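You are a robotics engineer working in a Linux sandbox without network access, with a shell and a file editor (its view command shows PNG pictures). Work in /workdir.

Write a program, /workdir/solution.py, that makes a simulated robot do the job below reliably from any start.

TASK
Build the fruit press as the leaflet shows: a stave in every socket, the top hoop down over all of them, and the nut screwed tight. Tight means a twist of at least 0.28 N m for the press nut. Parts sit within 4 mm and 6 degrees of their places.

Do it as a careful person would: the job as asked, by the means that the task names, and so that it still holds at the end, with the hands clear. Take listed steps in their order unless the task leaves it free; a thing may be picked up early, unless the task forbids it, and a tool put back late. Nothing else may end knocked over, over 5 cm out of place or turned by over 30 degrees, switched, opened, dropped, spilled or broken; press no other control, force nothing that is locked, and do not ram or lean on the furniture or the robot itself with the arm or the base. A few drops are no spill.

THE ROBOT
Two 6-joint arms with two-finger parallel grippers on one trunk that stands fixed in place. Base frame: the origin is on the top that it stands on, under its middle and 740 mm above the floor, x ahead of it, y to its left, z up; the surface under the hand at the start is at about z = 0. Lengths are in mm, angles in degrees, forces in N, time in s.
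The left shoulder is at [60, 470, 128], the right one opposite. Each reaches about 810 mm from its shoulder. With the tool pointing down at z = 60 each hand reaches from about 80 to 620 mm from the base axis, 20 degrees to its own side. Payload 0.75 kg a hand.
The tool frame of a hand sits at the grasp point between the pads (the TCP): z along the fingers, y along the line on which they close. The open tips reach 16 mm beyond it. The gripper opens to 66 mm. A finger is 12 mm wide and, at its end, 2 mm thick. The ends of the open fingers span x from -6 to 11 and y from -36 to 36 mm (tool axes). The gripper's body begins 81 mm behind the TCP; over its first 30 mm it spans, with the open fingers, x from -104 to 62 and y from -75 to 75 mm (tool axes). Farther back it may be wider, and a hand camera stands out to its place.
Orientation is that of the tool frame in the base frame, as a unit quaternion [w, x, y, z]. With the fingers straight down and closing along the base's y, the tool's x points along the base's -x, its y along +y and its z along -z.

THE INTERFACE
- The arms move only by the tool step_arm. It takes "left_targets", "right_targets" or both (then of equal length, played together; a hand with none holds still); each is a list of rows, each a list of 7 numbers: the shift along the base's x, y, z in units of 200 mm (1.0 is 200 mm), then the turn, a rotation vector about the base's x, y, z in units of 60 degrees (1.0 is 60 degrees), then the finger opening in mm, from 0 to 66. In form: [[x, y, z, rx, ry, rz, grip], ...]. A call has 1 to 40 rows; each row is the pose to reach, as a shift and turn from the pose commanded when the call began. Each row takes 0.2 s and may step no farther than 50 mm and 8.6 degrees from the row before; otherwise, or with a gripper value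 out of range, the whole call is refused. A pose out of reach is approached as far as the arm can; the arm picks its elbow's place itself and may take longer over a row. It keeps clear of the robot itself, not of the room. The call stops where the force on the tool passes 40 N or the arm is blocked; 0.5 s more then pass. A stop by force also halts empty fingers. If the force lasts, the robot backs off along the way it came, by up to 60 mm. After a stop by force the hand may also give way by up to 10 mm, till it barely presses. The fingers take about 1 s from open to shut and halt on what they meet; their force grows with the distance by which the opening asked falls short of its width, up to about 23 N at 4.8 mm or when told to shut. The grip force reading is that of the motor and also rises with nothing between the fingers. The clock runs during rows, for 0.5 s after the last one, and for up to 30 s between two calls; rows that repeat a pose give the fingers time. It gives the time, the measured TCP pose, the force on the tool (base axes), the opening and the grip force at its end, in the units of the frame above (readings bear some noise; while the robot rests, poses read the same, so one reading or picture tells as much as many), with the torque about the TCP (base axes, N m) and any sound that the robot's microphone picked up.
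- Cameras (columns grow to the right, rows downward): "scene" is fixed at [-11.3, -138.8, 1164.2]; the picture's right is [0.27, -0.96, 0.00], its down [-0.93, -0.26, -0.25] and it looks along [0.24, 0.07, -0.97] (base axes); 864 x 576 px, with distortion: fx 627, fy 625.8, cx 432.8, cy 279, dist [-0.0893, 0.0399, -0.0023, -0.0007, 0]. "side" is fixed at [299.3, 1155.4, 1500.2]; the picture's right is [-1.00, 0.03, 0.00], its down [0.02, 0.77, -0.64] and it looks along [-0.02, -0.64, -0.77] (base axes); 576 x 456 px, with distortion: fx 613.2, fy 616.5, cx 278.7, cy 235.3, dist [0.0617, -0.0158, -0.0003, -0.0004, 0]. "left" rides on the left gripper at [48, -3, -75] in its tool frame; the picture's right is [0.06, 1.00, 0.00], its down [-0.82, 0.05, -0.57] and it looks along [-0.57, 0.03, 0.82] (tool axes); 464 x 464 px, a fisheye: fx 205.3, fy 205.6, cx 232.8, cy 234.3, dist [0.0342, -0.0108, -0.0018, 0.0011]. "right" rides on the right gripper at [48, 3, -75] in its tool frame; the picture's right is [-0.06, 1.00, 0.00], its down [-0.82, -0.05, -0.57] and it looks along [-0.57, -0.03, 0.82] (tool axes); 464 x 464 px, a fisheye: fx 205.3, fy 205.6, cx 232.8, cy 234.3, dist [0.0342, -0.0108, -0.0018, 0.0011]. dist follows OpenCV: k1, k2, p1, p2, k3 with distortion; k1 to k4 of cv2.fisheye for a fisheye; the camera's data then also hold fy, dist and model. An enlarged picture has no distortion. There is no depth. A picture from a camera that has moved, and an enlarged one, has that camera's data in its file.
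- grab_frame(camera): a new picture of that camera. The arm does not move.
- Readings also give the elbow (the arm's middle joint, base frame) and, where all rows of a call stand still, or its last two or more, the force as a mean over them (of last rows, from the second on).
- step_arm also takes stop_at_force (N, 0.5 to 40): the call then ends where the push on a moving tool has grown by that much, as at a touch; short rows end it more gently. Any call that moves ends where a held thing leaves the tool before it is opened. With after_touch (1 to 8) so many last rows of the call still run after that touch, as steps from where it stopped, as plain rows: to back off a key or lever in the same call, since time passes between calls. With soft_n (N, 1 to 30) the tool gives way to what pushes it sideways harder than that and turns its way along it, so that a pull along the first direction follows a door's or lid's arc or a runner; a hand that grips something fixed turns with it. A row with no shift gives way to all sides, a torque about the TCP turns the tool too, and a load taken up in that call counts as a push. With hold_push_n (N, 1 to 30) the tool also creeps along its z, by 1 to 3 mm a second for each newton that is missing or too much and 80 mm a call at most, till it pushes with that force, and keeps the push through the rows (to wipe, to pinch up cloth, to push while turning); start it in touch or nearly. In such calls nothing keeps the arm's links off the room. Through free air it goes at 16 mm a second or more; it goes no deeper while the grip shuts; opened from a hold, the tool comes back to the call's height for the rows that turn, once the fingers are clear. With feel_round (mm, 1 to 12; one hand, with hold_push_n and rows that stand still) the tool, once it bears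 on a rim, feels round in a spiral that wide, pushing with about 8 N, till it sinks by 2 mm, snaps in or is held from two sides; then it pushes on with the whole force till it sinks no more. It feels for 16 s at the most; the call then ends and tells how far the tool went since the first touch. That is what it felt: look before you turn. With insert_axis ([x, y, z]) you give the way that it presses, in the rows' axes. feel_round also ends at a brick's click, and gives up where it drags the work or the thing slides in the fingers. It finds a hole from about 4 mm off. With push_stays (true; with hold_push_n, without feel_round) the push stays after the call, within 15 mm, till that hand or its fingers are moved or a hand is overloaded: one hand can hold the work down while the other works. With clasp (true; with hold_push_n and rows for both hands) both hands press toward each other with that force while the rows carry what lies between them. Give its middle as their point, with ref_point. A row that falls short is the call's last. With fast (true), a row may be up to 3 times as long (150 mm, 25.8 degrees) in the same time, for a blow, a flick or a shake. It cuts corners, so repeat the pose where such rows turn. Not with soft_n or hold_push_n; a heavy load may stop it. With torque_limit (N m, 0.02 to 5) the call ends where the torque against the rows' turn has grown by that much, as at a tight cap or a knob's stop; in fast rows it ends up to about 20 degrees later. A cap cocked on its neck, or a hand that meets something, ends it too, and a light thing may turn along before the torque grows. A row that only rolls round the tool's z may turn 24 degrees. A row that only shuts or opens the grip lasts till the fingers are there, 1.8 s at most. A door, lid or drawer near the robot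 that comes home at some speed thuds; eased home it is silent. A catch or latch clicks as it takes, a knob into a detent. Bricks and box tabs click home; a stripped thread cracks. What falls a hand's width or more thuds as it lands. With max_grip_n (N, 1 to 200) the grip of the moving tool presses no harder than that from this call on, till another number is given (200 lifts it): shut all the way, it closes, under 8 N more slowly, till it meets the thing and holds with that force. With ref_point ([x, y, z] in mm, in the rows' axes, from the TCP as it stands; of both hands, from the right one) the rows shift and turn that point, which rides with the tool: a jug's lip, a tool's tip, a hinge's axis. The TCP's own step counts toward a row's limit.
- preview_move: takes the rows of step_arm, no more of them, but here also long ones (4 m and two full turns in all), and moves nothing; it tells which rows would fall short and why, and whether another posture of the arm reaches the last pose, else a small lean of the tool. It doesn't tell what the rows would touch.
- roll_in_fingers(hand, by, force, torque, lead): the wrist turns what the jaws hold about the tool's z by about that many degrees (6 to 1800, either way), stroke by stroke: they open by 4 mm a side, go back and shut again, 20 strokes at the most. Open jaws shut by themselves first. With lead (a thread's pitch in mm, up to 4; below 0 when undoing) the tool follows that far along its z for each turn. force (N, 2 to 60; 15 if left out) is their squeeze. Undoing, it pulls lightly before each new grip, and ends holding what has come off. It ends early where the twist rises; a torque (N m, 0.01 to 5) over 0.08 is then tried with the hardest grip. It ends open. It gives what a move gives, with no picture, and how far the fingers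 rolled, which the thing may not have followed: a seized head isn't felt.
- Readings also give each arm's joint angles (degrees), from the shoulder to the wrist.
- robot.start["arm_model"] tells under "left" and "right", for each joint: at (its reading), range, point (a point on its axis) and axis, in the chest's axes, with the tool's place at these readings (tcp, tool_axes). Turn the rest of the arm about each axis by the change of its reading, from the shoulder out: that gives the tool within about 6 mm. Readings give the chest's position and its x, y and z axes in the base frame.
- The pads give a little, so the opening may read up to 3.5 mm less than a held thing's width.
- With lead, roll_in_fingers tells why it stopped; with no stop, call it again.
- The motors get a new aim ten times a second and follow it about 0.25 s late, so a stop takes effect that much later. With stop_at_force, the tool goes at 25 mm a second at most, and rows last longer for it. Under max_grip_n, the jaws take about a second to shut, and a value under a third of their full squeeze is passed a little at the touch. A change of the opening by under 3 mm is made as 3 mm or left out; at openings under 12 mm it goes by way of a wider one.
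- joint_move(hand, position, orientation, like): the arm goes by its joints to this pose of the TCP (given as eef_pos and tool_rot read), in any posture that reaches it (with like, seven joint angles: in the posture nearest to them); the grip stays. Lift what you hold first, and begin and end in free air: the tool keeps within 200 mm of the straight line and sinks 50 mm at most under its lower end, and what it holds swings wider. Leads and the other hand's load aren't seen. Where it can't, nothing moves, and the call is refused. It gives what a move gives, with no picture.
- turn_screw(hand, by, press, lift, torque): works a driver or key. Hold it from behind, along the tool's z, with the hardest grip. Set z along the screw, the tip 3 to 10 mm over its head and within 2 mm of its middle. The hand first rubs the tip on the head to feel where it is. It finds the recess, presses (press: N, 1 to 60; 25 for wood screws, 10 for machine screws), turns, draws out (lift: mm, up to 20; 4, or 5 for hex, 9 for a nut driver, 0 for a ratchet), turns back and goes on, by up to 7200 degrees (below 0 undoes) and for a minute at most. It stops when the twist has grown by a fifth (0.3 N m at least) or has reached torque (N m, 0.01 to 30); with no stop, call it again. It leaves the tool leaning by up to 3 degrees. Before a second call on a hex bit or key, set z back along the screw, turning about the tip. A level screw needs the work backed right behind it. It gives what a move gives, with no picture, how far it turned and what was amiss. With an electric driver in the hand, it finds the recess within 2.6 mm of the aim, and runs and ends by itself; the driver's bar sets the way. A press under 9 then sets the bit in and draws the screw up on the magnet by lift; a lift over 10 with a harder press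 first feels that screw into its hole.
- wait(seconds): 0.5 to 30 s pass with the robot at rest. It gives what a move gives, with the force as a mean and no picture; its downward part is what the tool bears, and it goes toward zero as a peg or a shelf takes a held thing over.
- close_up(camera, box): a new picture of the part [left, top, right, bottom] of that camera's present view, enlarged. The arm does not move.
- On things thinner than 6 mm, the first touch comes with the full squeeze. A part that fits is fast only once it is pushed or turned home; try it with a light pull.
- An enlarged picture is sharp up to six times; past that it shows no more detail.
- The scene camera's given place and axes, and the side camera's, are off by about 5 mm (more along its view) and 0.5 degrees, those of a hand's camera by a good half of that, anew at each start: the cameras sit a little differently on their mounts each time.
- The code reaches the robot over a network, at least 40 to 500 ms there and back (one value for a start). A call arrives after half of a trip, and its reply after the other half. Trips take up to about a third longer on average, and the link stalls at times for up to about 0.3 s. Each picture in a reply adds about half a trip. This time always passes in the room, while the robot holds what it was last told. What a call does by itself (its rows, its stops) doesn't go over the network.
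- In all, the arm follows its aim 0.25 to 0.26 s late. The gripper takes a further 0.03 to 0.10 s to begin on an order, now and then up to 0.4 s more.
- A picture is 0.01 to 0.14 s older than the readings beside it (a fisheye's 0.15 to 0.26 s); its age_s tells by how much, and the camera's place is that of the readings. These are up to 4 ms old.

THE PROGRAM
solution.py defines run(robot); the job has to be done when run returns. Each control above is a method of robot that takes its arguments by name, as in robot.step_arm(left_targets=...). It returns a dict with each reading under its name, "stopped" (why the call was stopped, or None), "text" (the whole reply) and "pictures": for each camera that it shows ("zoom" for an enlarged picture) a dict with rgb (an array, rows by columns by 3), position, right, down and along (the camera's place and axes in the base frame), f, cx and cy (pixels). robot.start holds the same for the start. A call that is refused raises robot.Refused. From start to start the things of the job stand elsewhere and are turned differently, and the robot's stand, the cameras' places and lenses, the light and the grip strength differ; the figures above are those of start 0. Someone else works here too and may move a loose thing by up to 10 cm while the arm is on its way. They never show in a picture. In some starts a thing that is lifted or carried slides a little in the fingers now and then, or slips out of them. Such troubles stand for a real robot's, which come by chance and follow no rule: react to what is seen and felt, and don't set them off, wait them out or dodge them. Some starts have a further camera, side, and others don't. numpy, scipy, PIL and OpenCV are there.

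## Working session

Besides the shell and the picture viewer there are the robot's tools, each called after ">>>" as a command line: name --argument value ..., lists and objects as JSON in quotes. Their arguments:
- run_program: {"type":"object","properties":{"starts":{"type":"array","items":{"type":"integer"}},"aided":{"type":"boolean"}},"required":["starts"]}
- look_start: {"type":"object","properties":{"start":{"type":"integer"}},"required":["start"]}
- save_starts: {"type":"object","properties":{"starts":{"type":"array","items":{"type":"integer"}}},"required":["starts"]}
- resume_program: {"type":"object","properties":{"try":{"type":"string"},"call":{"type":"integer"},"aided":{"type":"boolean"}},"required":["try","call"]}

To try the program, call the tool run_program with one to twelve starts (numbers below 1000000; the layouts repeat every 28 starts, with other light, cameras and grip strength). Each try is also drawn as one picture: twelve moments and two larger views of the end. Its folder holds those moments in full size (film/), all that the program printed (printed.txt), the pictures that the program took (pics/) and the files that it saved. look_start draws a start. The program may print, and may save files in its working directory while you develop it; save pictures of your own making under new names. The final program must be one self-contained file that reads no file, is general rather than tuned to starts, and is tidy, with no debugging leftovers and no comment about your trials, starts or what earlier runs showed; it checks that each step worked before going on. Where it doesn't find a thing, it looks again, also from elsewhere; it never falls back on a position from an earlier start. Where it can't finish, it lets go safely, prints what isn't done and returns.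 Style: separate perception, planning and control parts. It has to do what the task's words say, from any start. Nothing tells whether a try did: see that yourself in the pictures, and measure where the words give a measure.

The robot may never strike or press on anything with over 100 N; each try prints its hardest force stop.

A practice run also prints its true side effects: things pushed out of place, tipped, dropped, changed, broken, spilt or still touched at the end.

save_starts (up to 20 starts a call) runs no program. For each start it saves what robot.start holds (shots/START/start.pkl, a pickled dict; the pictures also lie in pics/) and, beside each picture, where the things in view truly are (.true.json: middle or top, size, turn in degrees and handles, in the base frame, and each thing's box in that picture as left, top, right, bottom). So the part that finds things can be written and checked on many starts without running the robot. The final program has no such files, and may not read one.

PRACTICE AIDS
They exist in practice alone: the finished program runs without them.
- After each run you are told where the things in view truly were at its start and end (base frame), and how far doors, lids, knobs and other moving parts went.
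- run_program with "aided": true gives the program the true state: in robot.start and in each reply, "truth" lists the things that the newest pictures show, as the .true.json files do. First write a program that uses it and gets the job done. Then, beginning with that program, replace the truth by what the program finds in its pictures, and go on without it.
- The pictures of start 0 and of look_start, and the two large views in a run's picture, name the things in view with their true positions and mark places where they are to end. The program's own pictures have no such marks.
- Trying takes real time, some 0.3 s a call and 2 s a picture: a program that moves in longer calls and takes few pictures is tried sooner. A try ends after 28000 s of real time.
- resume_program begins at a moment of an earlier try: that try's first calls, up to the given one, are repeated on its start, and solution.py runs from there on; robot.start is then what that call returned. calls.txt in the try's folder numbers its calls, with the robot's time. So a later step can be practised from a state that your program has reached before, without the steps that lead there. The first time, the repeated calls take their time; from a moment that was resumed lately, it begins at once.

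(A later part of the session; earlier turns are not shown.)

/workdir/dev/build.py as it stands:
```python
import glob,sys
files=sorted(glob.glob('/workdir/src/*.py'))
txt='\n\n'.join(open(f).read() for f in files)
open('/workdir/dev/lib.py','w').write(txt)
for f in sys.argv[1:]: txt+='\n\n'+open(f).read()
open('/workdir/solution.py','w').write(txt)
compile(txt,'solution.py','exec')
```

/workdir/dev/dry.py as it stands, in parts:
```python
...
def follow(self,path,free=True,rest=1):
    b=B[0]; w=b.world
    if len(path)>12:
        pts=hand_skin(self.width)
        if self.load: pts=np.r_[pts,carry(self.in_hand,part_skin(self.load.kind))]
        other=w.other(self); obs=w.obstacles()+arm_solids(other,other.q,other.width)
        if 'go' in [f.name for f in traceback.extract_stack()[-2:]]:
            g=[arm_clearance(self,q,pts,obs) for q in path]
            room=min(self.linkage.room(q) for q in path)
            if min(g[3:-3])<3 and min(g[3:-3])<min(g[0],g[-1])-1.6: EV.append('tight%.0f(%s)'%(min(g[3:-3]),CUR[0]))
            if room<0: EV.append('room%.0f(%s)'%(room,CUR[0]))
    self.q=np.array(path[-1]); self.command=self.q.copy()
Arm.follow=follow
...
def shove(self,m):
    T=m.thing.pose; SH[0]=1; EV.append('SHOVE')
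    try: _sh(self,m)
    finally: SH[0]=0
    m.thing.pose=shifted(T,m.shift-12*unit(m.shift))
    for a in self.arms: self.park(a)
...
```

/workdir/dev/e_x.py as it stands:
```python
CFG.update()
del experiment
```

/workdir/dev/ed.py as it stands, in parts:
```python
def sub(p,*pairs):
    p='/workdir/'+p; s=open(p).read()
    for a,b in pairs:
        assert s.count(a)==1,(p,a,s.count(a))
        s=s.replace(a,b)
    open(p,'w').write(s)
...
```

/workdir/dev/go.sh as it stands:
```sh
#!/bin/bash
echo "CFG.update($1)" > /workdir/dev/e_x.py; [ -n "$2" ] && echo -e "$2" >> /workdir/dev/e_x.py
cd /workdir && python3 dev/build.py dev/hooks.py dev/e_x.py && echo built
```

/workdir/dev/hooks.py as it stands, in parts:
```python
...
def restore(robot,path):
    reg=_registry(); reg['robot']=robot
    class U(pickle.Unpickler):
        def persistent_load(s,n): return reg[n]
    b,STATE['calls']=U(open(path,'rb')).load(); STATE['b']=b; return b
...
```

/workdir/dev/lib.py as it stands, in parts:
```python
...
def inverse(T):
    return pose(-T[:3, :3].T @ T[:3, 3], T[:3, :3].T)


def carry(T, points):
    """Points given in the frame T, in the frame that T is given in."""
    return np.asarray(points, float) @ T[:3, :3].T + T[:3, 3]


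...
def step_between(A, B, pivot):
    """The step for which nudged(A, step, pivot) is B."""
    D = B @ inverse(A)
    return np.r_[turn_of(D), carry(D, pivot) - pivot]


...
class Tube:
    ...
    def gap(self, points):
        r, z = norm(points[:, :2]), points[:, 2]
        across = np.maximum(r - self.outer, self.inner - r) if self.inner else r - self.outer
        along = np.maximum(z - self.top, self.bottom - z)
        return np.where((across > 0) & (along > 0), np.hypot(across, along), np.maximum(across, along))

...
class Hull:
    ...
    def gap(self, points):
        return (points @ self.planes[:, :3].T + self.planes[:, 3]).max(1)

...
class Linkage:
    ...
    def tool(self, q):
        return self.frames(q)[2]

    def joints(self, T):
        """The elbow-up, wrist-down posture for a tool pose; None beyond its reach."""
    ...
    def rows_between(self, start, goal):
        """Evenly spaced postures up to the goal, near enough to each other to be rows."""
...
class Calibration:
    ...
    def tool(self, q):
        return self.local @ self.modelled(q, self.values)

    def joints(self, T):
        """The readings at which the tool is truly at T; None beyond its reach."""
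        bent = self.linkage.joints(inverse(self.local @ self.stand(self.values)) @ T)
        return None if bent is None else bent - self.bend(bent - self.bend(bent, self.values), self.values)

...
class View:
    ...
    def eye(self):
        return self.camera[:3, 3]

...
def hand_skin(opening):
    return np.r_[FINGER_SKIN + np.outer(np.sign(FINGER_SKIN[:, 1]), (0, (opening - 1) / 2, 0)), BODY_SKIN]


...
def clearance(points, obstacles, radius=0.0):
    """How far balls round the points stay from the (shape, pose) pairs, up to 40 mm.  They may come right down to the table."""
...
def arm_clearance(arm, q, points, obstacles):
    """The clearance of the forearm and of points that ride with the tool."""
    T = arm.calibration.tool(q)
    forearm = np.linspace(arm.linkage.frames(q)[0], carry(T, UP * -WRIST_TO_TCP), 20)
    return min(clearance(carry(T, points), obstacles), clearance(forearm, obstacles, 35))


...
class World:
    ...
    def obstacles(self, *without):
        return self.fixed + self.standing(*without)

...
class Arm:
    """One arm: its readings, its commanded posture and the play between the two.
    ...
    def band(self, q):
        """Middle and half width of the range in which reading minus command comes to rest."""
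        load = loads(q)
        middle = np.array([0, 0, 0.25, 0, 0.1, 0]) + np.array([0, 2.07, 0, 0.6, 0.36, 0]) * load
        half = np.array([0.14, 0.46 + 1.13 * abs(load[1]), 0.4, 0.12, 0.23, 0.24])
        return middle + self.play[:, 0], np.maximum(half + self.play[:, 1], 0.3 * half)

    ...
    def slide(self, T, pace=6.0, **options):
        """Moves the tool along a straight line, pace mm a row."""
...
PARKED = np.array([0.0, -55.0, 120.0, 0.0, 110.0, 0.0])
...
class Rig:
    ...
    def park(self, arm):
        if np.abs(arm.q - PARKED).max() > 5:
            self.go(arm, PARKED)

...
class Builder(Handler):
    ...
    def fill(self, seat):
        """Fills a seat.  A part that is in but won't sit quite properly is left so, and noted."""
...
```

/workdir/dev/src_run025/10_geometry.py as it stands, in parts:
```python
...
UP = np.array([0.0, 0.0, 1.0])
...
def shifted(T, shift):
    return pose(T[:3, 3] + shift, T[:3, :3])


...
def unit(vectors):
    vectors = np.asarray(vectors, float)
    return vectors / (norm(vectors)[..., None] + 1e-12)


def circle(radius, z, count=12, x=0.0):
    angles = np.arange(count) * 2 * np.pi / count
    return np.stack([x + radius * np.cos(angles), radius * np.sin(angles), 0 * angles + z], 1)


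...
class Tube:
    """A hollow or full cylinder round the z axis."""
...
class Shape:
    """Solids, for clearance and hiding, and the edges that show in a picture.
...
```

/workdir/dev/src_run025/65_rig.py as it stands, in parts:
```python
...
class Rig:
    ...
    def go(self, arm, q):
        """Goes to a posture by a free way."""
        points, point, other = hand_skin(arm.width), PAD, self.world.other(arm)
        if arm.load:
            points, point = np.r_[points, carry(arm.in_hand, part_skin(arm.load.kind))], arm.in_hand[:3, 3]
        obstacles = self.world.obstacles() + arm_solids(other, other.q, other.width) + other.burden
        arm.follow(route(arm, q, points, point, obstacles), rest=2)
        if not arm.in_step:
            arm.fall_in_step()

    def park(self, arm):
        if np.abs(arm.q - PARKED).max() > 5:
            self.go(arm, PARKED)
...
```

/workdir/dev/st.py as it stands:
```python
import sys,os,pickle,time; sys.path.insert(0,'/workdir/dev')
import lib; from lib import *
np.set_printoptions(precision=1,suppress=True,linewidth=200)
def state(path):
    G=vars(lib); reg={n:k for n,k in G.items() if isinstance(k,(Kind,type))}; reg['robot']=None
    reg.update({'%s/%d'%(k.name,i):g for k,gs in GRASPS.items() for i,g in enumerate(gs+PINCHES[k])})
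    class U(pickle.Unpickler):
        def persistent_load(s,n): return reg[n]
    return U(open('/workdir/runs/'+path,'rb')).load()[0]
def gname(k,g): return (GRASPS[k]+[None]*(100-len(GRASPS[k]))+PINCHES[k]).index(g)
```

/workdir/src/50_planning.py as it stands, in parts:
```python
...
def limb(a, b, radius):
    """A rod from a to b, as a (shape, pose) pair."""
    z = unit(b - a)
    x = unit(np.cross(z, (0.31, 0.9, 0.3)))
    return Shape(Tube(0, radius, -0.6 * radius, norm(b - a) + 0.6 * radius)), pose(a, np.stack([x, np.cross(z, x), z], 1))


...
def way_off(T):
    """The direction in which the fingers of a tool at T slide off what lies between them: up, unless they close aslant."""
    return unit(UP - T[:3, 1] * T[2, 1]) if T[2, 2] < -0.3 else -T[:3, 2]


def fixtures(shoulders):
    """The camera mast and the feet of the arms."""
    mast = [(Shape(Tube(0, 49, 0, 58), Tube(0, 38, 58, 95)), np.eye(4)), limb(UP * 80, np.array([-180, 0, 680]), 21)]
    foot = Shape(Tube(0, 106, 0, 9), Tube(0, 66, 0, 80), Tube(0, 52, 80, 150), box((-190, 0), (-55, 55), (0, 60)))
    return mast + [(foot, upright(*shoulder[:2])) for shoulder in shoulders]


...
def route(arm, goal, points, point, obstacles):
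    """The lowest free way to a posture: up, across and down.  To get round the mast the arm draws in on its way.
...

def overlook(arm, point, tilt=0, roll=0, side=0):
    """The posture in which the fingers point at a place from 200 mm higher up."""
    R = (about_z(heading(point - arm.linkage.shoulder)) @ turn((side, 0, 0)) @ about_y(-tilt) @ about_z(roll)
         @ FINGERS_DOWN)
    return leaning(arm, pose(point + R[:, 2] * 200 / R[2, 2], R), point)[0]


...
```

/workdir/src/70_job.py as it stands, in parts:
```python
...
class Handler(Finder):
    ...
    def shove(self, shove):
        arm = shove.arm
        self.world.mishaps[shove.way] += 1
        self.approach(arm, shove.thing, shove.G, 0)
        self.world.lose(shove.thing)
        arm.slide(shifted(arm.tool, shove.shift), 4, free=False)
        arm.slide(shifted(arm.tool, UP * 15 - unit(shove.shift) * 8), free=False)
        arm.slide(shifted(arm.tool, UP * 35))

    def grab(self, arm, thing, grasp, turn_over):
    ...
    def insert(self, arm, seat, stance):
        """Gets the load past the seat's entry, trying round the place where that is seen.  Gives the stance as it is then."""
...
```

```bash
cd /workdir; dev/go.sh "restore='025_start34/state_388.pkl'"
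```

```text
built
```

>>> resume_program --try "025_start34" --call 388

```text
start 34: the program ran to its end; ended at 1036 s after 39 calls; force stops 0; side effects: none; picture: runs/026_start34/film.png
truly, at the start (base frame, mm): strainer disc middle [221.0, -60.0, 8.0], turned -99.0 degrees; lower hoop middle [454.0, 479.0, 10.0], turned -43.0 degrees; top hoop middle [312.0, -254.0, 10.0], turned 87.0 degrees; oak stave middle [153.0, 244.0, 61.0], turned -1.0 degrees; oak stave middle [198.0, 243.0, 61.0], turned -1.0 degrees; oak stave middle [243.0, 242.0, 61.0], turned -1.0 degrees; oak stave middle [288.0, 241.0, 61.0], turned -1.0 degrees; oak stave middle [333.0, 240.0, 61.0], turned -1.0 degrees; oak stave middle [220.0, 340.0, 61.0], turned -3.0 degrees; oak stave middle [265.0, 338.0, 61.0], turned -3.0 degrees; oak stave middle [310.0, 335.0, 61.0], turned -3.0 degrees; oak stave middle [355.0, 333.0, 61.0], turned -3.0 degrees; oak stave middle [400.0, 330.0, 61.0], turned -3.0 degrees; press plate middle [382.0, -55.0, 13.0], turned 160.0 degrees; press block middle [10.0, -89.0, 20.0], turned 169.0 degrees; press block middle [69.0, -247.0, 20.0], turned 160.0 degrees
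truly, at the end (base frame, mm): strainer disc middle [310.0, 80.0, 48.0], turned -87.0 degrees; lower hoop middle [310.0, 81.0, 72.0], turned -146.0 degrees; top hoop middle [311.0, 81.0, 144.0], turned 162.0 degrees; oak stave middle [357.0, 45.0, 95.0], turned -36.0 degrees; oak stave middle [368.0, 80.0, 95.0], turned 0.0 degrees; oak stave middle [328.0, 135.0, 95.0], turned 72.0 degrees; oak stave middle [357.0, 114.0, 95.0], turned 36.0 degrees; oak stave middle [292.0, 135.0, 95.0], turned 108.0 degrees; oak stave middle [293.0, 25.0, 95.0], turned 72.0 degrees; oak stave middle [263.0, 114.0, 95.0], turned -36.0 degrees; oak stave middle [252.0, 80.0, 95.0], turned 0.0 degrees; oak stave middle [263.0, 46.0, 95.0], turned 36.0 degrees; oak stave middle [328.0, 25.0, 95.0], turned -72.0 degrees; press plate middle [311.0, 79.0, 68.0], turned 144.0 degrees; press block middle [66.0, -86.0, 20.0], turned -176.0 degrees; press block middle [310.0, 79.0, 100.0], turned 90.0 degrees
Setback: the right arm was stopped: out of reach
Setback: the right arm was stopped: out of reach
Setback: the right arm was stopped: out of reach
Setback: the right arm was stopped: out of reach
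Setback: the right arm was stopped: out of reach
Setback: the right arm was stopped: out of reach
Setback: the right arm was stopped: out of reach
Setback: the right arm was stopped: out of reach
Setback: the right arm was stopped: out of reach
Setback: the right arm was stopped: out of reach
Setback: the right arm was stopped: out of reach
Setback: the right arm was stopped: out of reach
Setback: the right arm was stopped: out of reach
Stopped the press block could not be fitted
['a press block is not fitted', 'a washer is not fitted', 'a press nut is not fitted', 'the press nut is not tight']
```

```bash
cd /workdir; head -40 runs/026_start34/log.txt | cut -c1-520; tail -30 runs/026_start34/calls.txt | cut -c1-200
```

```text
CHECKPOINT call 388
SHOVE press block right cost 3.8 from [  9.  -90.6   0. ] by [66.8  5.5  0. ] (6.4s)
  go r [-377.8 -183.6   73.6] lean 28.0 w48.4 c390 t833 +2 
  grip r [-377.9 -183.5   73.1] lean 28.0 w0.0 c391 t834 +1 
    #0 BLOCK 0.94 n233 [-0.3 -0.1 -0.4  4.   0.1  2.3]
  slide r [-365.5 -176.5   48.9] lean 28.2 w0.0 c393 t837 +1 [-0.   0.2 -0.7  0.9 -0.4 -0.2]
  slide r [-358.9 -171.6   29.4] lean 28.0 w0.0 c394 t839 +1 [-0.   0.  -0.1  0.8 -0.2  1. ]
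    #1 BLOCK 0.93 n190 [ 0.  -0.  -0.1  0.1  0.1  0.5]
  trim r [-357.9 -171.6   28.9] lean 28.1 w0.0 c396 t841 +1 [ 0.1  0.1 -0.   0.5  0.5  0.3]
  slide r [-291.2 -166.2   27.2] lean 27.6 w0.0 c397 t845 +1 [ 0.1 -0.5  0.2  0.1  0.1  1.7]
  slide r [-299.2 -167.6   40.6] lean 27.6 w0.0 c398 t847 +1 [-0.2 -0.   0.1  0.   0.8  1.6]
  slide r [-299.  -168.6   75.3] lean 27.7 w0.0 c399 t850 +1 [-0.   0.1  0.1 -0.2  1.   0.3]
CHECKPOINT call 399
    ! step_arm None | 0, 0.0, 1.0]] None
SETBACK the right arm was stopped: out of reach c400 park/go/follow/follow/follow
    ! step_arm None | 0, 0.0, 1.0]] None
SETBACK the right arm was stopped: out of reach c401 park/go/follow/follow/follow
CHECKPOINT call 401
    ! step_arm None | 0, 0.0, 1.0]] None
SETBACK the right arm was stopped: out of reach c402 park/go/follow/follow/follow
    ! step_arm None | 0, 0.0, 1.0]] None
SETBACK the right arm was stopped: out of reach c403 park/go/follow/follow/follow
CHECKPOINT call 403
    ! step_arm None | 0, 0.0, 1.0]] None
SETBACK the right arm was stopped: out of reach c404 park/go/follow/follow/follow
    ! step_arm None | 0, 0.0, 1.0]] None
SETBACK the right arm was stopped: out of reach c405 park/go/follow/follow/follow
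CHECKPOINT call 405
    ! step_arm None | 0, 0.0, 1.0]] None
SETBACK the right arm was stopped: out of reach c406 park/go/follow/follow/follow
    ! step_arm None | 0, 0.0, 1.0]] None
SETBACK the right arm was stopped: out of reach c407 park/go/follow/follow/follow
CHECKPOINT call 407
    ! step_arm None | 0, 0.0, 1.0]] None
SETBACK the right arm was stopped: out of reach c408 park/go/follow/follow/follow
    ! step_arm None | 0, 0.0, 1.0]] None
SETBACK the right arm was stopped: out of reach c409 park/go/follow/follow/follow
CHECKPOINT call 409
    ! step_arm None | 0, 0.0, 1.0]] None
SETBACK the right arm was stopped: out of reach c410 park/go/follow/follow/follow
398 847.1 s step_arm
399 849.5 s step_arm
400 857.2 s step_arm
401 863.5 s step_arm
402 869.3 s step_arm
403 875.8 s step_arm
404 882.6 s step_arm
405 889.2 s step_arm
406 896.2 s step_arm
407 902.9 s step_arm
408 909.3 s step_arm
409 915.4 s step_arm
410 922.0 s step_arm
411 928.4 s step_arm
412 934.2 s step_arm
413 941.4 s step_arm
414 948.5 s step_arm
415 955.5 s step_arm
416 962.3 s step_arm
417 969.5 s step_arm
418 976.6 s step_arm
419 983.9 s step_arm
420 990.6 s step_arm
421 996.0 s step_arm
422 1003.0 s step_arm
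423 1009.2 s step_arm
424 1015.5 s step_arm
425 1022.1 s step_arm
426 1029.0 s step_arm
427 1035.8 s step_arm
```

View /workdir/runs/026_start34/film.png

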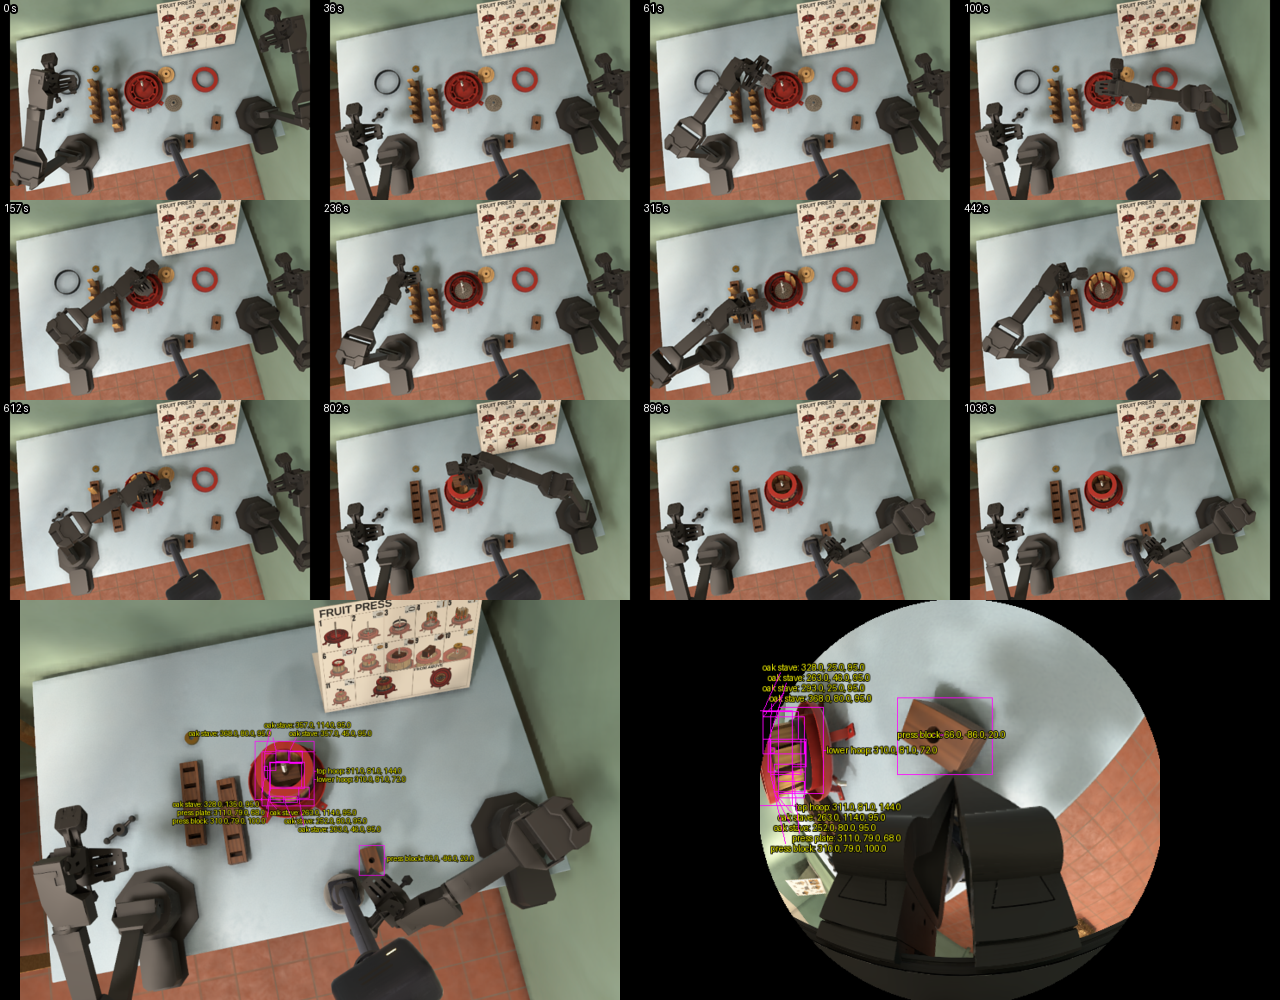

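```bash
cd /workdir; cat > /tmp/x.py <<'E'
def experiment(robot):
    b=restore(robot,'/workdir/runs/026_start34/state_399.pkl'); arm=b.arms[1]
    print(arm.q,arm.command,arm.width)
    _send=Arm.send
    def send(self,commands,**o):
        rows = [q for a, c in zip([self.command, *commands], commands) for q in self.linkage.rows_between(a, c)]
        origin = self.linkage.tool(self.command)
        steps = [step_between(origin, self.linkage.tool(q), origin[:3, 3]) for q in rows[:40]]
        targets = [[*map(float, step[3:] / 200), *map(float, step[:3] / 60), float(self.opening)] for step in steps]
        obs=b.world.obstacles()
        for i,q in enumerate(rows[:16]): print(i+1,q,self.linkage.tool(q)[:3,3],round(arm_clearance(self,q,hand_skin(0),obs)))
        print(robot.preview_move(right_targets=targets)['text'][-900:])
        r=_send(self,commands,**o); print(self.reply['text'][:300],'...',self.reply['text'][-900:]); return r
    Arm.send=send
    try: b.park(arm)
    except Setback as e: print(e)
E
python3 dev/build.py dev/hooks.py /tmp/x.py; cat /tmp/d1.txt
```

```text
1 1  OK  78s
2 2  OK  82s
3 3  OK  87s
4 4  OK  76s
5 5  OK relay(press nut) 88s
7 7  OK  85s
8 8  OK  81s
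9 9  OK relay(press nut) 68s
10 10  OK  72s
11 11  OK  67s
12 12  OK  72s
13 13  OK relay(press block) 77s
19 19  OK  70s
20 20  OK  80s
21 21  OK  79s
23 23  OK  84s
24 24  OK relay(press block) 85s
25 25  OK  69s
```

>>> resume_program --try "026_start34" --call 399

```text
start 34: the program ran to its end; ended at 857 s after 2 calls; force stops 0; side effects: none; picture: runs/027_start34/film.png
truly, at the start (base frame, mm): strainer disc middle [221.0, -60.0, 8.0], turned -99.0 degrees; lower hoop middle [454.0, 479.0, 10.0], turned -43.0 degrees; top hoop middle [312.0, -254.0, 10.0], turned 87.0 degrees; oak stave middle [153.0, 244.0, 61.0], turned -1.0 degrees; oak stave middle [198.0, 243.0, 61.0], turned -1.0 degrees; oak stave middle [243.0, 242.0, 61.0], turned -1.0 degrees; oak stave middle [288.0, 241.0, 61.0], turned -1.0 degrees; oak stave middle [333.0, 240.0, 61.0], turned -1.0 degrees; oak stave middle [220.0, 340.0, 61.0], turned -3.0 degrees; oak stave middle [265.0, 338.0, 61.0], turned -3.0 degrees; oak stave middle [310.0, 335.0, 61.0], turned -3.0 degrees; oak stave middle [355.0, 333.0, 61.0], turned -3.0 degrees; oak stave middle [400.0, 330.0, 61.0], turned -3.0 degrees; press plate middle [382.0, -55.0, 13.0], turned 160.0 degrees; press block middle [10.0, -89.0, 20.0], turned 169.0 degrees; press block middle [69.0, -247.0, 20.0], turned 160.0 degrees
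truly, at the end (base frame, mm): lower hoop middle [310.0, 81.0, 72.0], turned -146.0 degrees; top hoop middle [311.0, 81.0, 144.0], turned 162.0 degrees; oak stave middle [357.0, 45.0, 95.0], turned -36.0 degrees; oak stave middle [368.0, 80.0, 95.0], turned 0.0 degrees; oak stave middle [328.0, 135.0, 95.0], turned 72.0 degrees; oak stave middle [357.0, 114.0, 95.0], turned 36.0 degrees; oak stave middle [292.0, 135.0, 95.0], turned 108.0 degrees; oak stave middle [293.0, 25.0, 95.0], turned 72.0 degrees; oak stave middle [263.0, 114.0, 95.0], turned -36.0 degrees; oak stave middle [252.0, 80.0, 95.0], turned 0.0 degrees; oak stave middle [263.0, 46.0, 95.0], turned 36.0 degrees; oak stave middle [328.0, 25.0, 95.0], turned -72.0 degrees; press plate middle [311.0, 79.0, 68.0], turned 144.0 degrees; press block middle [66.0, -86.0, 20.0], turned -176.0 degrees; press block middle [310.0, 79.0, 100.0], turned 90.0 degrees; thrust washer middle [498.0, 316.0, 5.0], turned 170.0 degrees
09.9  13.7 103.1 -26.6  71.3   3. ] 0.0
1 [109.9  14.  103.4 -26.6  71.3   3.2] [ 11.6 -87.   87.3] 8
2 [109.9  13.2 102.9 -26.5  72.1   2.7] [ 11.4 -86.6  95. ] 6
3 [109.9  12.7 102.4 -26.4  72.8   2.3] [ 11.5 -86.8 100. ] 5
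4 [109.9  12.3 102.  -26.2  73.6   1.9] [ 11.5 -87.  105.1] 4
5 [110.1  11.2 102.9 -26.1  74.6   1.4] [ 12.9 -94.4 108.7] 5
6 [110.6   8.2 105.  -25.8  75.6   1.4] [  14.6 -108.2  118.9] 7
7 [111.3   3.6 107.9 -25.5  77.6   1.1] [  17.1 -128.8  134.2] 18
8 [112.6  -3.  111.3 -24.9  81.2   0.7] [  20.8 -159.2  157.1] 40
9 [112.9  -4.2 111.8 -24.8  81.9   0.7] [  21.4 -164.5  161.1] 40
10 [111.4  -4.9 110.6 -24.3  82.5   0.7] [  26.6 -161.7  169.7] 39
11 [108.5  -6.5 109.8 -23.   83.9   0.6] [  39.8 -164.4  181.6] 40
12 [104.1  -9.  108.5 -21.   86.1   0.6] [  58.6 -170.3  198.9] 40
13 [ 99.7 -11.5 107.2 -19.1  88.3   0.6] [  76.4 -178.2  216. ] 40
14 [ 95.4 -14.  105.9 -17.2  90.5   0.6] [  92.8 -188.   232.9] 40
15 [ 91.  -16.4 104.6 -15.2  92.6   0.6] [ 107.8 -199.5  249.6] 40
16 [ 86.6 -18.9 103.3 -13.3  94.8   0.5] [ 121.1 -212.6  266. ] 40
right hand would fall short: row 3, 4, 5, 6 (row 3: the arm would meet the robot's body; short by 4.0 mm and 0.0 degrees; another posture of the arm reaches the last pose)
clock: 857.0
left_eef_pos: [136.0, 468.5, 273.9]
left_tool_rot: [0.042, 0.002, 0.999, 0.0]
left_contact_force: [-0.5, -0.1, 0.1]
left_ft_torque: [0.0, 0.01, -0.01]
left_grip_width: 18.0
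left_grasp_force: 0.1
left_joint angles: [1.4, -55.4, 0.0, 120.7, -0.1, 110.0, 1.1]
left_elbow: [-153.0, 475.0, 34 ... 857.0
left_eef_pos: [136.0, 468.5, 273.9]
left_tool_rot: [0.042, 0.002, 0.999, 0.0]
left_contact_force: [-0.5, -0.1, 0.1]
left_ft_torque: [0.0, 0.01, -0.01]
left_grip_width: 18.0
left_grasp_force: 0.1
left_joint angles: [1.4, -55.4, 0.0, 120.7, -0.1, 110.0, 1.1]
left_elbow: [-153.0, 475.0, 347.1]
right_eef_pos: [13.2, -91.9, 79.4]
right_tool_rot: [-0.124, 0.834, -0.502, 0.193]
right_contact_force: [0.6, 0.4, -9.4]
right_ft_torque: [0.35, 0.19, 0.2]
right_grip_width: 0.0
right_grasp_force: 20.9
right_joint angles: [109.9, 15.2, 0.0, 103.4, -26.4, 72.3, 2.6]
right_elbow: [14.1, -342.1, 402.1]
right hand out of reach, approached as far as the arm can: row 4 (row 4: the arm would meet the robot's body; short by 8.0 mm and 0.0 degrees)
right joints allow a turn about the tool's z of: [0.0, -30.0]
chest position: [0.1, 0.1, 128.1]
chest axes: [[1.0, 0.0, 0.0], [0.0, 1.0, 0.0], [0.0, 0.0, 1.0]]
the right arm was stopped: out of reach
```

```bash
cd /workdir/dev; export OMP_NUM_THREADS=1 PYTHONPATH=/workdir/dev:$PYTHONPATH; cat > /tmp/t.py <<'E'
from st import *
b=state('026_start34/state_399.pkl'); w=b.world; arm=b.arms[1]
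print(arm.calibration.values)
for q in [arm.command,[109.9,14,103.4,-26.6,71.3,3.2],[109.9,13.2,102.9,-26.5,72.1,2.7],[109.9,12.7,102.4,-26.4,72.8,2.3],[109.9,12.3,102,-26.2,73.6,1.9],[110.1,11.2,102.9,-26.1,74.6,1.4],[110.6,8.2,105,-25.8,75.6,1.4],[111.3,3.6,107.9,-25.5,77.6,1.1]]:
    q=np.array(q); T=arm.linkage.tool(q); P=carry(T,hand_skin(0)); S,U=w.fixed[1]; g=S.gap(carry(inverse(U),P)); i=g.argmin()
    print(round(clearance(P,w.fixed),1),hand_skin(0)[i],P[i])
E
python3 /tmp/t.py; cat /tmp/d1.txt | tail -2; grep -n "fixed\b" ../src/*.py | cut -c1-150
```

```text
[ 0.5 -0.4 -0.6 -1.4 -0.5 -4.7  0.5  1.1  0.3 -0.7  0.2 -0.  -0.2  0.1  0.  -0.  -0.1 -0.1  0.   1.3  0.6  2.8]
-0.7 [-85.1 -23.  -98.3] [-49.2  -4.9 175.3]
0.1 [-85.1 -23.  -98.3] [-48.7  -5.6 171.2]
-2.1 [-85.1 -23.  -98.3] [-48.7  -5.7 179.6]
-3.7 [-85.1 -23.  -98.3] [-48.8  -5.5 185.7]
-4.9 [-85.1 -23.  -98.3] [-48.7  -5.9 190.2]
-3.5 [-91.6 -23.  -95.1] [-49.4  -6.5 188.4]
-0.7 [-98. -23. -92.] [-49.6 -14.1 194.5]
9.5 [-109.  -23. -115.] [-61.2 -25.9 228.4]
26 26  OK  81s
27 27  OK  73s
../src/42_search.py:172:    """What has to be done to the given pose of a fixed camera for the arms' feet to show where they stand."""
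../src/52_moves.py:129:        self.fixed = fixtures([arm.linkage.shoulder for arm in arms])
../src/52_moves.py:190:        return self.fixed + self.standing(*without)
../src/52_moves.py:195:        return clearance(carry(T, np.r_[thinned(part_skin(kind), 200), [UP]]), self.fixed + taken) > -8
../src/65_rig.py:168:        view.screens += self.world.fixed + [solid for arm in arms for solid in arm_solids(arm, arm.q, arm.width)]
```

```bash
cd /workdir; cat > /tmp/e.py <<'E'
import sys; sys.path.insert(0,'dev')
from ed import *
sub('src/50_planning.py',
('''    """The camera mast and the feet of the arms."""
    mast = [(Shape(Tube(0, 49, 0, 58), Tube(0, 38, 58, 95)), np.eye(4)), limb(UP * 80, np.array([-180, 0, 680]), 21)]
''','''    """The feet of the arms and the camera mast, whose pole gets a wide berth: the robot shuns it by its own readings."""
    mast = [(Shape(Tube(0, 49, 0, 58), Tube(0, 38, 58, 95)), np.eye(4)), limb(UP * 80, np.array([-180, 0, 680]), 21 + 16)]
'''),
('''def overlook(arm, point''','''def way_clear(arm, points, obstacles):
    """The short shift of the tool that gains most room, for an arm that is hemmed in."""
    def room(shift):
        q = arm.calibration.joints(shifted(arm.tool, shift))
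        return arm_clearance(arm, q, points, obstacles) if arm.linkage.room(q) > 0 else -np.inf

    shifts, snug = np.r_[[UP * 30], circle(22, 22), circle(30, 3)], min(room(0 * UP), 5) - 1
    return max((shift for shift in shifts if min(room(shift / 3), room(shift / 1.5)) > snug), key=room, default=0 * UP)


def overlook(arm, point'''))
sub('src/65_rig.py',
('''        """Goes to a posture by a free way."""
''','''        """Goes to a posture by a free way.  If there is none, or it is stopped, it gets clear for the next try."""
'''),
('''        arm.follow(route(arm, q, points, point, obstacles), rest=2)
''','''        try:
            arm.follow(route(arm, q, points, point, obstacles), rest=2)
        except Setback:
            arm.slide(shifted(arm.tool, way_clear(arm, points, obstacles)), free=False)
            raise
'''))
sub('src/70_job.py',
('''        arm.slide(shifted(arm.tool, shove.shift), 4, free=False)
        arm.slide(shifted(arm.tool, UP * 15 - unit(shove.shift) * 8), free=False)
        arm.slide(shifted(arm.tool, UP * 35))
''','''        start = arm.tool
        arm.slide(shifted(start, shove.shift), 4, free=False)
        arm.slide(shifted(start, UP * 8), 10, free=False)
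        arm.slide(shifted(start, way_off(start) * 50), 10)
'''))
sub('dev/dry.py',("            if room<0:","""            if room<0:"""),
("    self.q=np.array(path[-1]);","""    nom=min(clearance(carry(self.linkage.tool(q-self.band(q)[0]),hand_skin(self.width))+UP*0,[]) *0+min(S.gap(carry(inverse(U)@self.linkage.tool(q-self.band(q)[0]),hand_skin(self.width))).min() for S,U in REAL) for q in path[::2])
    if nom<2: EV.append('BODY%.0f(%s)'%(nom,CUR[0]))
    self.q=np.array(path[-1]);"""),
("MIN={}","REAL=fixtures([np.array([60,470,128.]),np.array([60,-470,128.])]); REAL[1]=limb(UP*80,np.array([-180,0,680]),21)"))
E
python3 /tmp/e.py; grep -n "def circle" -A4 src/10_geometry.py; python3 dev/build.py; cd dev; export OMP_NUM_THREADS=1 PYTHONPATH=/workdir/dev:$PYTHONPATH; (timeout 560 python3 dry.py 6 34 62 90 > /tmp/d1.txt 2>&1 &  timeout 560 python3 dry.py 22 50 78 > /tmp/d2.txt 2>&1; wait); cat /tmp/d1.txt /tmp/d2.txt
```

```text
113:def circle(radius, z, count=12, x=0.0):
114-    angles = np.arange(count) * 2 * np.pi / count
115-    return np.stack([x + radius * np.cos(angles), radius * np.sin(angles), 0 * angles + z], 1)
116-
117-
6 6  OK SHOVE 89s
34 6  OK SHOVE 98s
62 6  OK SHOVE 86s
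90 6  OK SHOVE BODY-3(press block) 97s
22 22  OK SHOVE 92s
50 22  OK SHOVE 91s
78 22  OK SHOVE 89s
```

```bash
cd /workdir/dev; export OMP_NUM_THREADS=1 PYTHONPATH=/workdir/dev:$PYTHONPATH; cat > /tmp/t.py <<'E'
import sys; sys.argv=['x']
from dry import *
import dry
def info(self,path):
    for q in path:
        T=self.linkage.tool(q-self.band(q)[0]); P=hand_skin(self.width)
        for i,(S,U) in enumerate(REAL):
            g=S.gap(carry(inverse(U)@T,P))
            if g.min()<4: print('  ',[f.name for f in traceback.extract_stack()[-5:-2]],i,round(g.min(),1),P[g.argmin()],T[:3,3],self.calibration.tool(q)[:3,3])
_f=Arm.follow
def fol(self,path,*a,**k): info(self,path); _f(self,path,*a,**k)
Arm.follow=fol
for s in list(range(90,90+28*9,28)):
    b=state('025_start34/state_388.pkl'); w=b.world; B[0]=b; rng=np.random.default_rng(s); EV.clear()
    for a in b.arms: a.calibration.values[:6]=rng.normal(size=6)*1.7; a.calibration.local=np.eye(4)
    b.arms[1].q=PARKED.copy()
    print(s,b.arms[1].calibration.values[:6]); b.fill(w.steps[7][0]); print(EV)
E
timeout 560 python3 /tmp/t.py
```

```text
90 [2.99 2.04 1.1  0.01 0.2  2.7 ]
   ['approach', 'close_in', 'slide'] 1 2.3 [-21. -77. -74.] [-43.95 -73.23  71.99] [-53.55 -96.15  40.33]
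   ['approach', 'close_in', 'slide'] 1 0.3 [-21. -77. -74.] [-41.88 -71.17  65.91] [-51.41 -94.49  34.24]
   ['approach', 'close_in', 'slide'] 1 -1.8 [-21. -77. -74.] [-39.8  -69.12  59.83] [-49.27 -92.82  28.15]
   ['shove', 'shove', 'slide'] 1 -2.1 [-21. -77. -74.] [-35.71 -68.91  59.74] [-45.34 -92.51  28.15]
   ['shove', 'shove', 'slide'] 1 -1.6 [-21. -77. -74.] [-31.62 -68.71  59.66] [-41.41 -92.18  28.15]
   ['shove', 'shove', 'slide'] 1 -0.4 [-21. -77. -74.] [-27.53 -68.5   59.58] [-37.48 -91.86  28.15]
   ['shove', 'shove', 'slide'] 1 1.3 [-21. -77. -74.] [-23.44 -68.3   59.51] [-33.56 -91.54  28.15]
   ['shove', 'shove', 'slide'] 1 3.4 [-21. -77. -89.] [-19.35 -68.09  59.44] [-29.63 -91.22  28.15]
   ['shove', 'shove', 'slide'] 0 4.0 [-20.19 -22.35 -34.22] [  9.38 -66.71  59.09] [ -2.13 -88.96  28.15]
   ['shove', 'shove', 'slide'] 1 1.1 [ -65.86  -23.   -107.71] [ 21.72 -66.14  59.02] [  9.65 -87.99  28.15]
   ['shove', 'shove', 'slide'] 1 -2.3 [ -65.86  -23.   -107.71] [ 25.84 -65.96  59.  ] [ 13.58 -87.67  28.15]
   ['shove', 'shove', 'slide'] 1 -5.7 [ -72.29  -23.   -104.57] [ 29.95 -65.77  58.99] [ 17.51 -87.35  28.15]
   ['shove', 'shove', 'slide'] 1 2.3 [ -65.86  -23.   -107.71] [ 19.99 -66.32  60.19] [  7.97 -88.14  29.29]
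   ['shove', 'shove', 'slide'] 1 0.2 [-21. -77. -74.] [-29.59 -69.13  66.6 ] [-39.73 -92.05  35.  ]
   ['shove', 'shove', 'slide'] 1 -1.3 [-21. -77. -74.] [-39.46 -69.71  67.96] [-49.27 -92.83  36.15]
   ['shove', 'shove', 'slide'] 1 1.6 [-21. -77. -74.] [-42.63 -72.68  75.45] [-52.48 -95.33  43.68]
   ['approach', 'close_in', 'slide'] 0 1.6 [ 24.    57.22 -36.44] [ 39.16 -89.06  60.41] [ 67.15 -86.76  44.  ]
['SHOVE', 'BODY-2(press block)', 'BODY-6(press block)', 'BODY-1(press block)', 'BODY2(press block)', 'BODY2(press block)']
118 [-0.88  0.53  1.39 -0.05 -2.4  -0.93]
['SHOVE']
146 [-2.54 -2.01 -1.33 -1.38 -0.85 -2.14]
['SHOVE']
174 [-2.1   0.31  1.   -1.02  0.49 -0.24]
['SHOVE']
202 [ 1.5   1.08  2.4  -1.02 -2.23  0.59]
   ['shove', 'shove', 'slide'] 1 2.8 [-21. -77. -74.] [-42.23 -74.36  58.66] [-41.41 -92.18  28.15]
   ['shove', 'shove', 'slide'] 1 2.1 [-21. -77. -74.] [-38.14 -74.02  58.58] [-37.48 -91.86  28.15]
   ['shove', 'shove', 'slide'] 1 2.0 [-21. -77. -74.] [-34.04 -73.68  58.51] [-33.56 -91.54  28.15]
   ['shove', 'shove', 'slide'] 1 2.6 [-21. -77. -74.] [-29.95 -73.34  58.44] [-29.63 -91.22  28.15]
   ['shove', 'shove', 'slide'] 1 3.8 [-21. -77. -74.] [-25.85 -73.01  58.38] [-25.7  -90.89  28.15]
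   ['shove', 'shove', 'slide'] 1 2.1 [ -65.86  -23.   -107.71] [ 19.4  -69.44  57.95] [ 17.51 -87.35  28.15]
   ['shove', 'shove', 'slide'] 1 3.5 [-21. -77. -74.] [-30.37 -73.84  64.29] [-30.19 -91.26  33.86]
   ['shove', 'shove', 'slide'] 1 2.8 [-21. -77. -74.] [-40.27 -74.75  65.63] [-39.73 -92.05  35.  ]
   ['approach', 'close_in', 'slide'] 0 1.9 [ 22.5   52.51 -27.56] [ 45.1  -76.51  67.45] [ 67.15 -86.76  64.  ]
   ['approach', 'close_in', 'slide'] 0 -0.4 [ 23.25  53.83 -30.44] [ 45.1  -76.54  60.8 ] [ 67.15 -86.76  57.33]
   ['approach', 'close_in', 'slide'] 0 -2.3 [ 26.    53.49 -36.89] [ 45.1  -76.56  54.14] [ 67.15 -86.76  50.67]
   ['approach', 'close_in', 'slide'] 0 -4.3 [ 25.75  58.93 -41.11] [ 45.09 -76.59  47.48] [ 67.15 -86.76  44.  ]
   ['take', 'take', 'slide'] 0 1.4 [ 25.75  45.93 -41.11] [ 45.1  -76.57  52.81] [ 67.15 -86.76  49.33]
   ['take', 'take', 'slide'] 0 3.8 [ 24.    44.22 -36.44] [ 45.1  -76.55  58.13] [ 67.15 -86.76  54.67]
['SHOVE', 'BODY2(press block)', 'BODY-4(press block)', 'BODY1(press block)']
230 [-3.82  0.67 -0.88 -0.57  4.16  1.09]
['SHOVE']
258 [-0.56  0.12  0.02 -2.66  0.57 -0.93]
['SHOVE']
286 [-0.3   0.15  0.3  -0.8   3.69  0.1 ]
   ['shove', 'shove', 'slide'] 1 2.4 [-21. -77. -74.] [-39.99 -71.32  39.72] [-21.77 -90.57  28.15]
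   ['shove', 'shove', 'slide'] 1 1.1 [-21. -77. -74.] [-35.92 -70.87  39.7 ] [-17.84 -90.25  28.15]
   ['shove', 'shove', 'slide'] 1 0.4 [-21. -77. -74.] [-31.85 -70.42  39.69] [-13.92 -89.93  28.15]
   ['shove', 'shove', 'slide'] 1 0.4 [-21. -77. -74.] [-27.77 -69.97  39.68] [ -9.99 -89.6   28.15]
   ['shove', 'shove', 'slide'] 1 1.0 [-21. -77. -74.] [-23.7  -69.52  39.67] [ -6.06 -89.28  28.15]
   ['shove', 'shove', 'slide'] 1 2.3 [-21. -77. -74.] [-19.62 -69.06  39.67] [ -2.13 -88.96  28.15]
   ['shove', 'shove', 'slide'] 0 3.9 [-13.23 -16.44 -16.67] [-11.45 -68.16  39.67] [  5.72 -88.31  28.15]
   ['shove', 'shove', 'slide'] 0 2.8 [-12.6  -15.31 -14.67] [ -7.37 -67.71  39.68] [  9.65 -87.99  28.15]
   ['shove', 'shove', 'slide'] 0 1.8 [-12.6  -15.31 -14.67] [ -3.28 -67.26  39.69] [ 13.58 -87.67  28.15]
   ['shove', 'shove', 'slide'] 0 0.8 [-27. -29. -52.] [  0.8  -66.81  39.7 ] [ 17.51 -87.35  28.15]
   ['shove', 'shove', 'slide'] 0 3.5 [-12.6  -15.31 -14.67] [ -9.09 -67.93  40.84] [  7.97 -88.13  29.29]
   ['shove', 'shove', 'slide'] 1 3.0 [-21. -77. -74.] [-18.97 -69.05  42.  ] [ -1.57 -88.92  30.44]
   ['shove', 'shove', 'slide'] 1 0.6 [-21. -77. -74.] [-28.83 -70.17  43.18] [-11.11 -89.7   31.58]
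   ['shove', 'shove', 'slide'] 1 1.8 [-21. -77. -74.] [-38.69 -71.29  44.38] [-20.65 -90.48  32.72]
['SHOVE', 'BODY0(press block)', 'BODY1(press block)']
314 [ 0.22  0.26 -0.25 -0.11 -3.12 -0.89]
['SHOVE']
```

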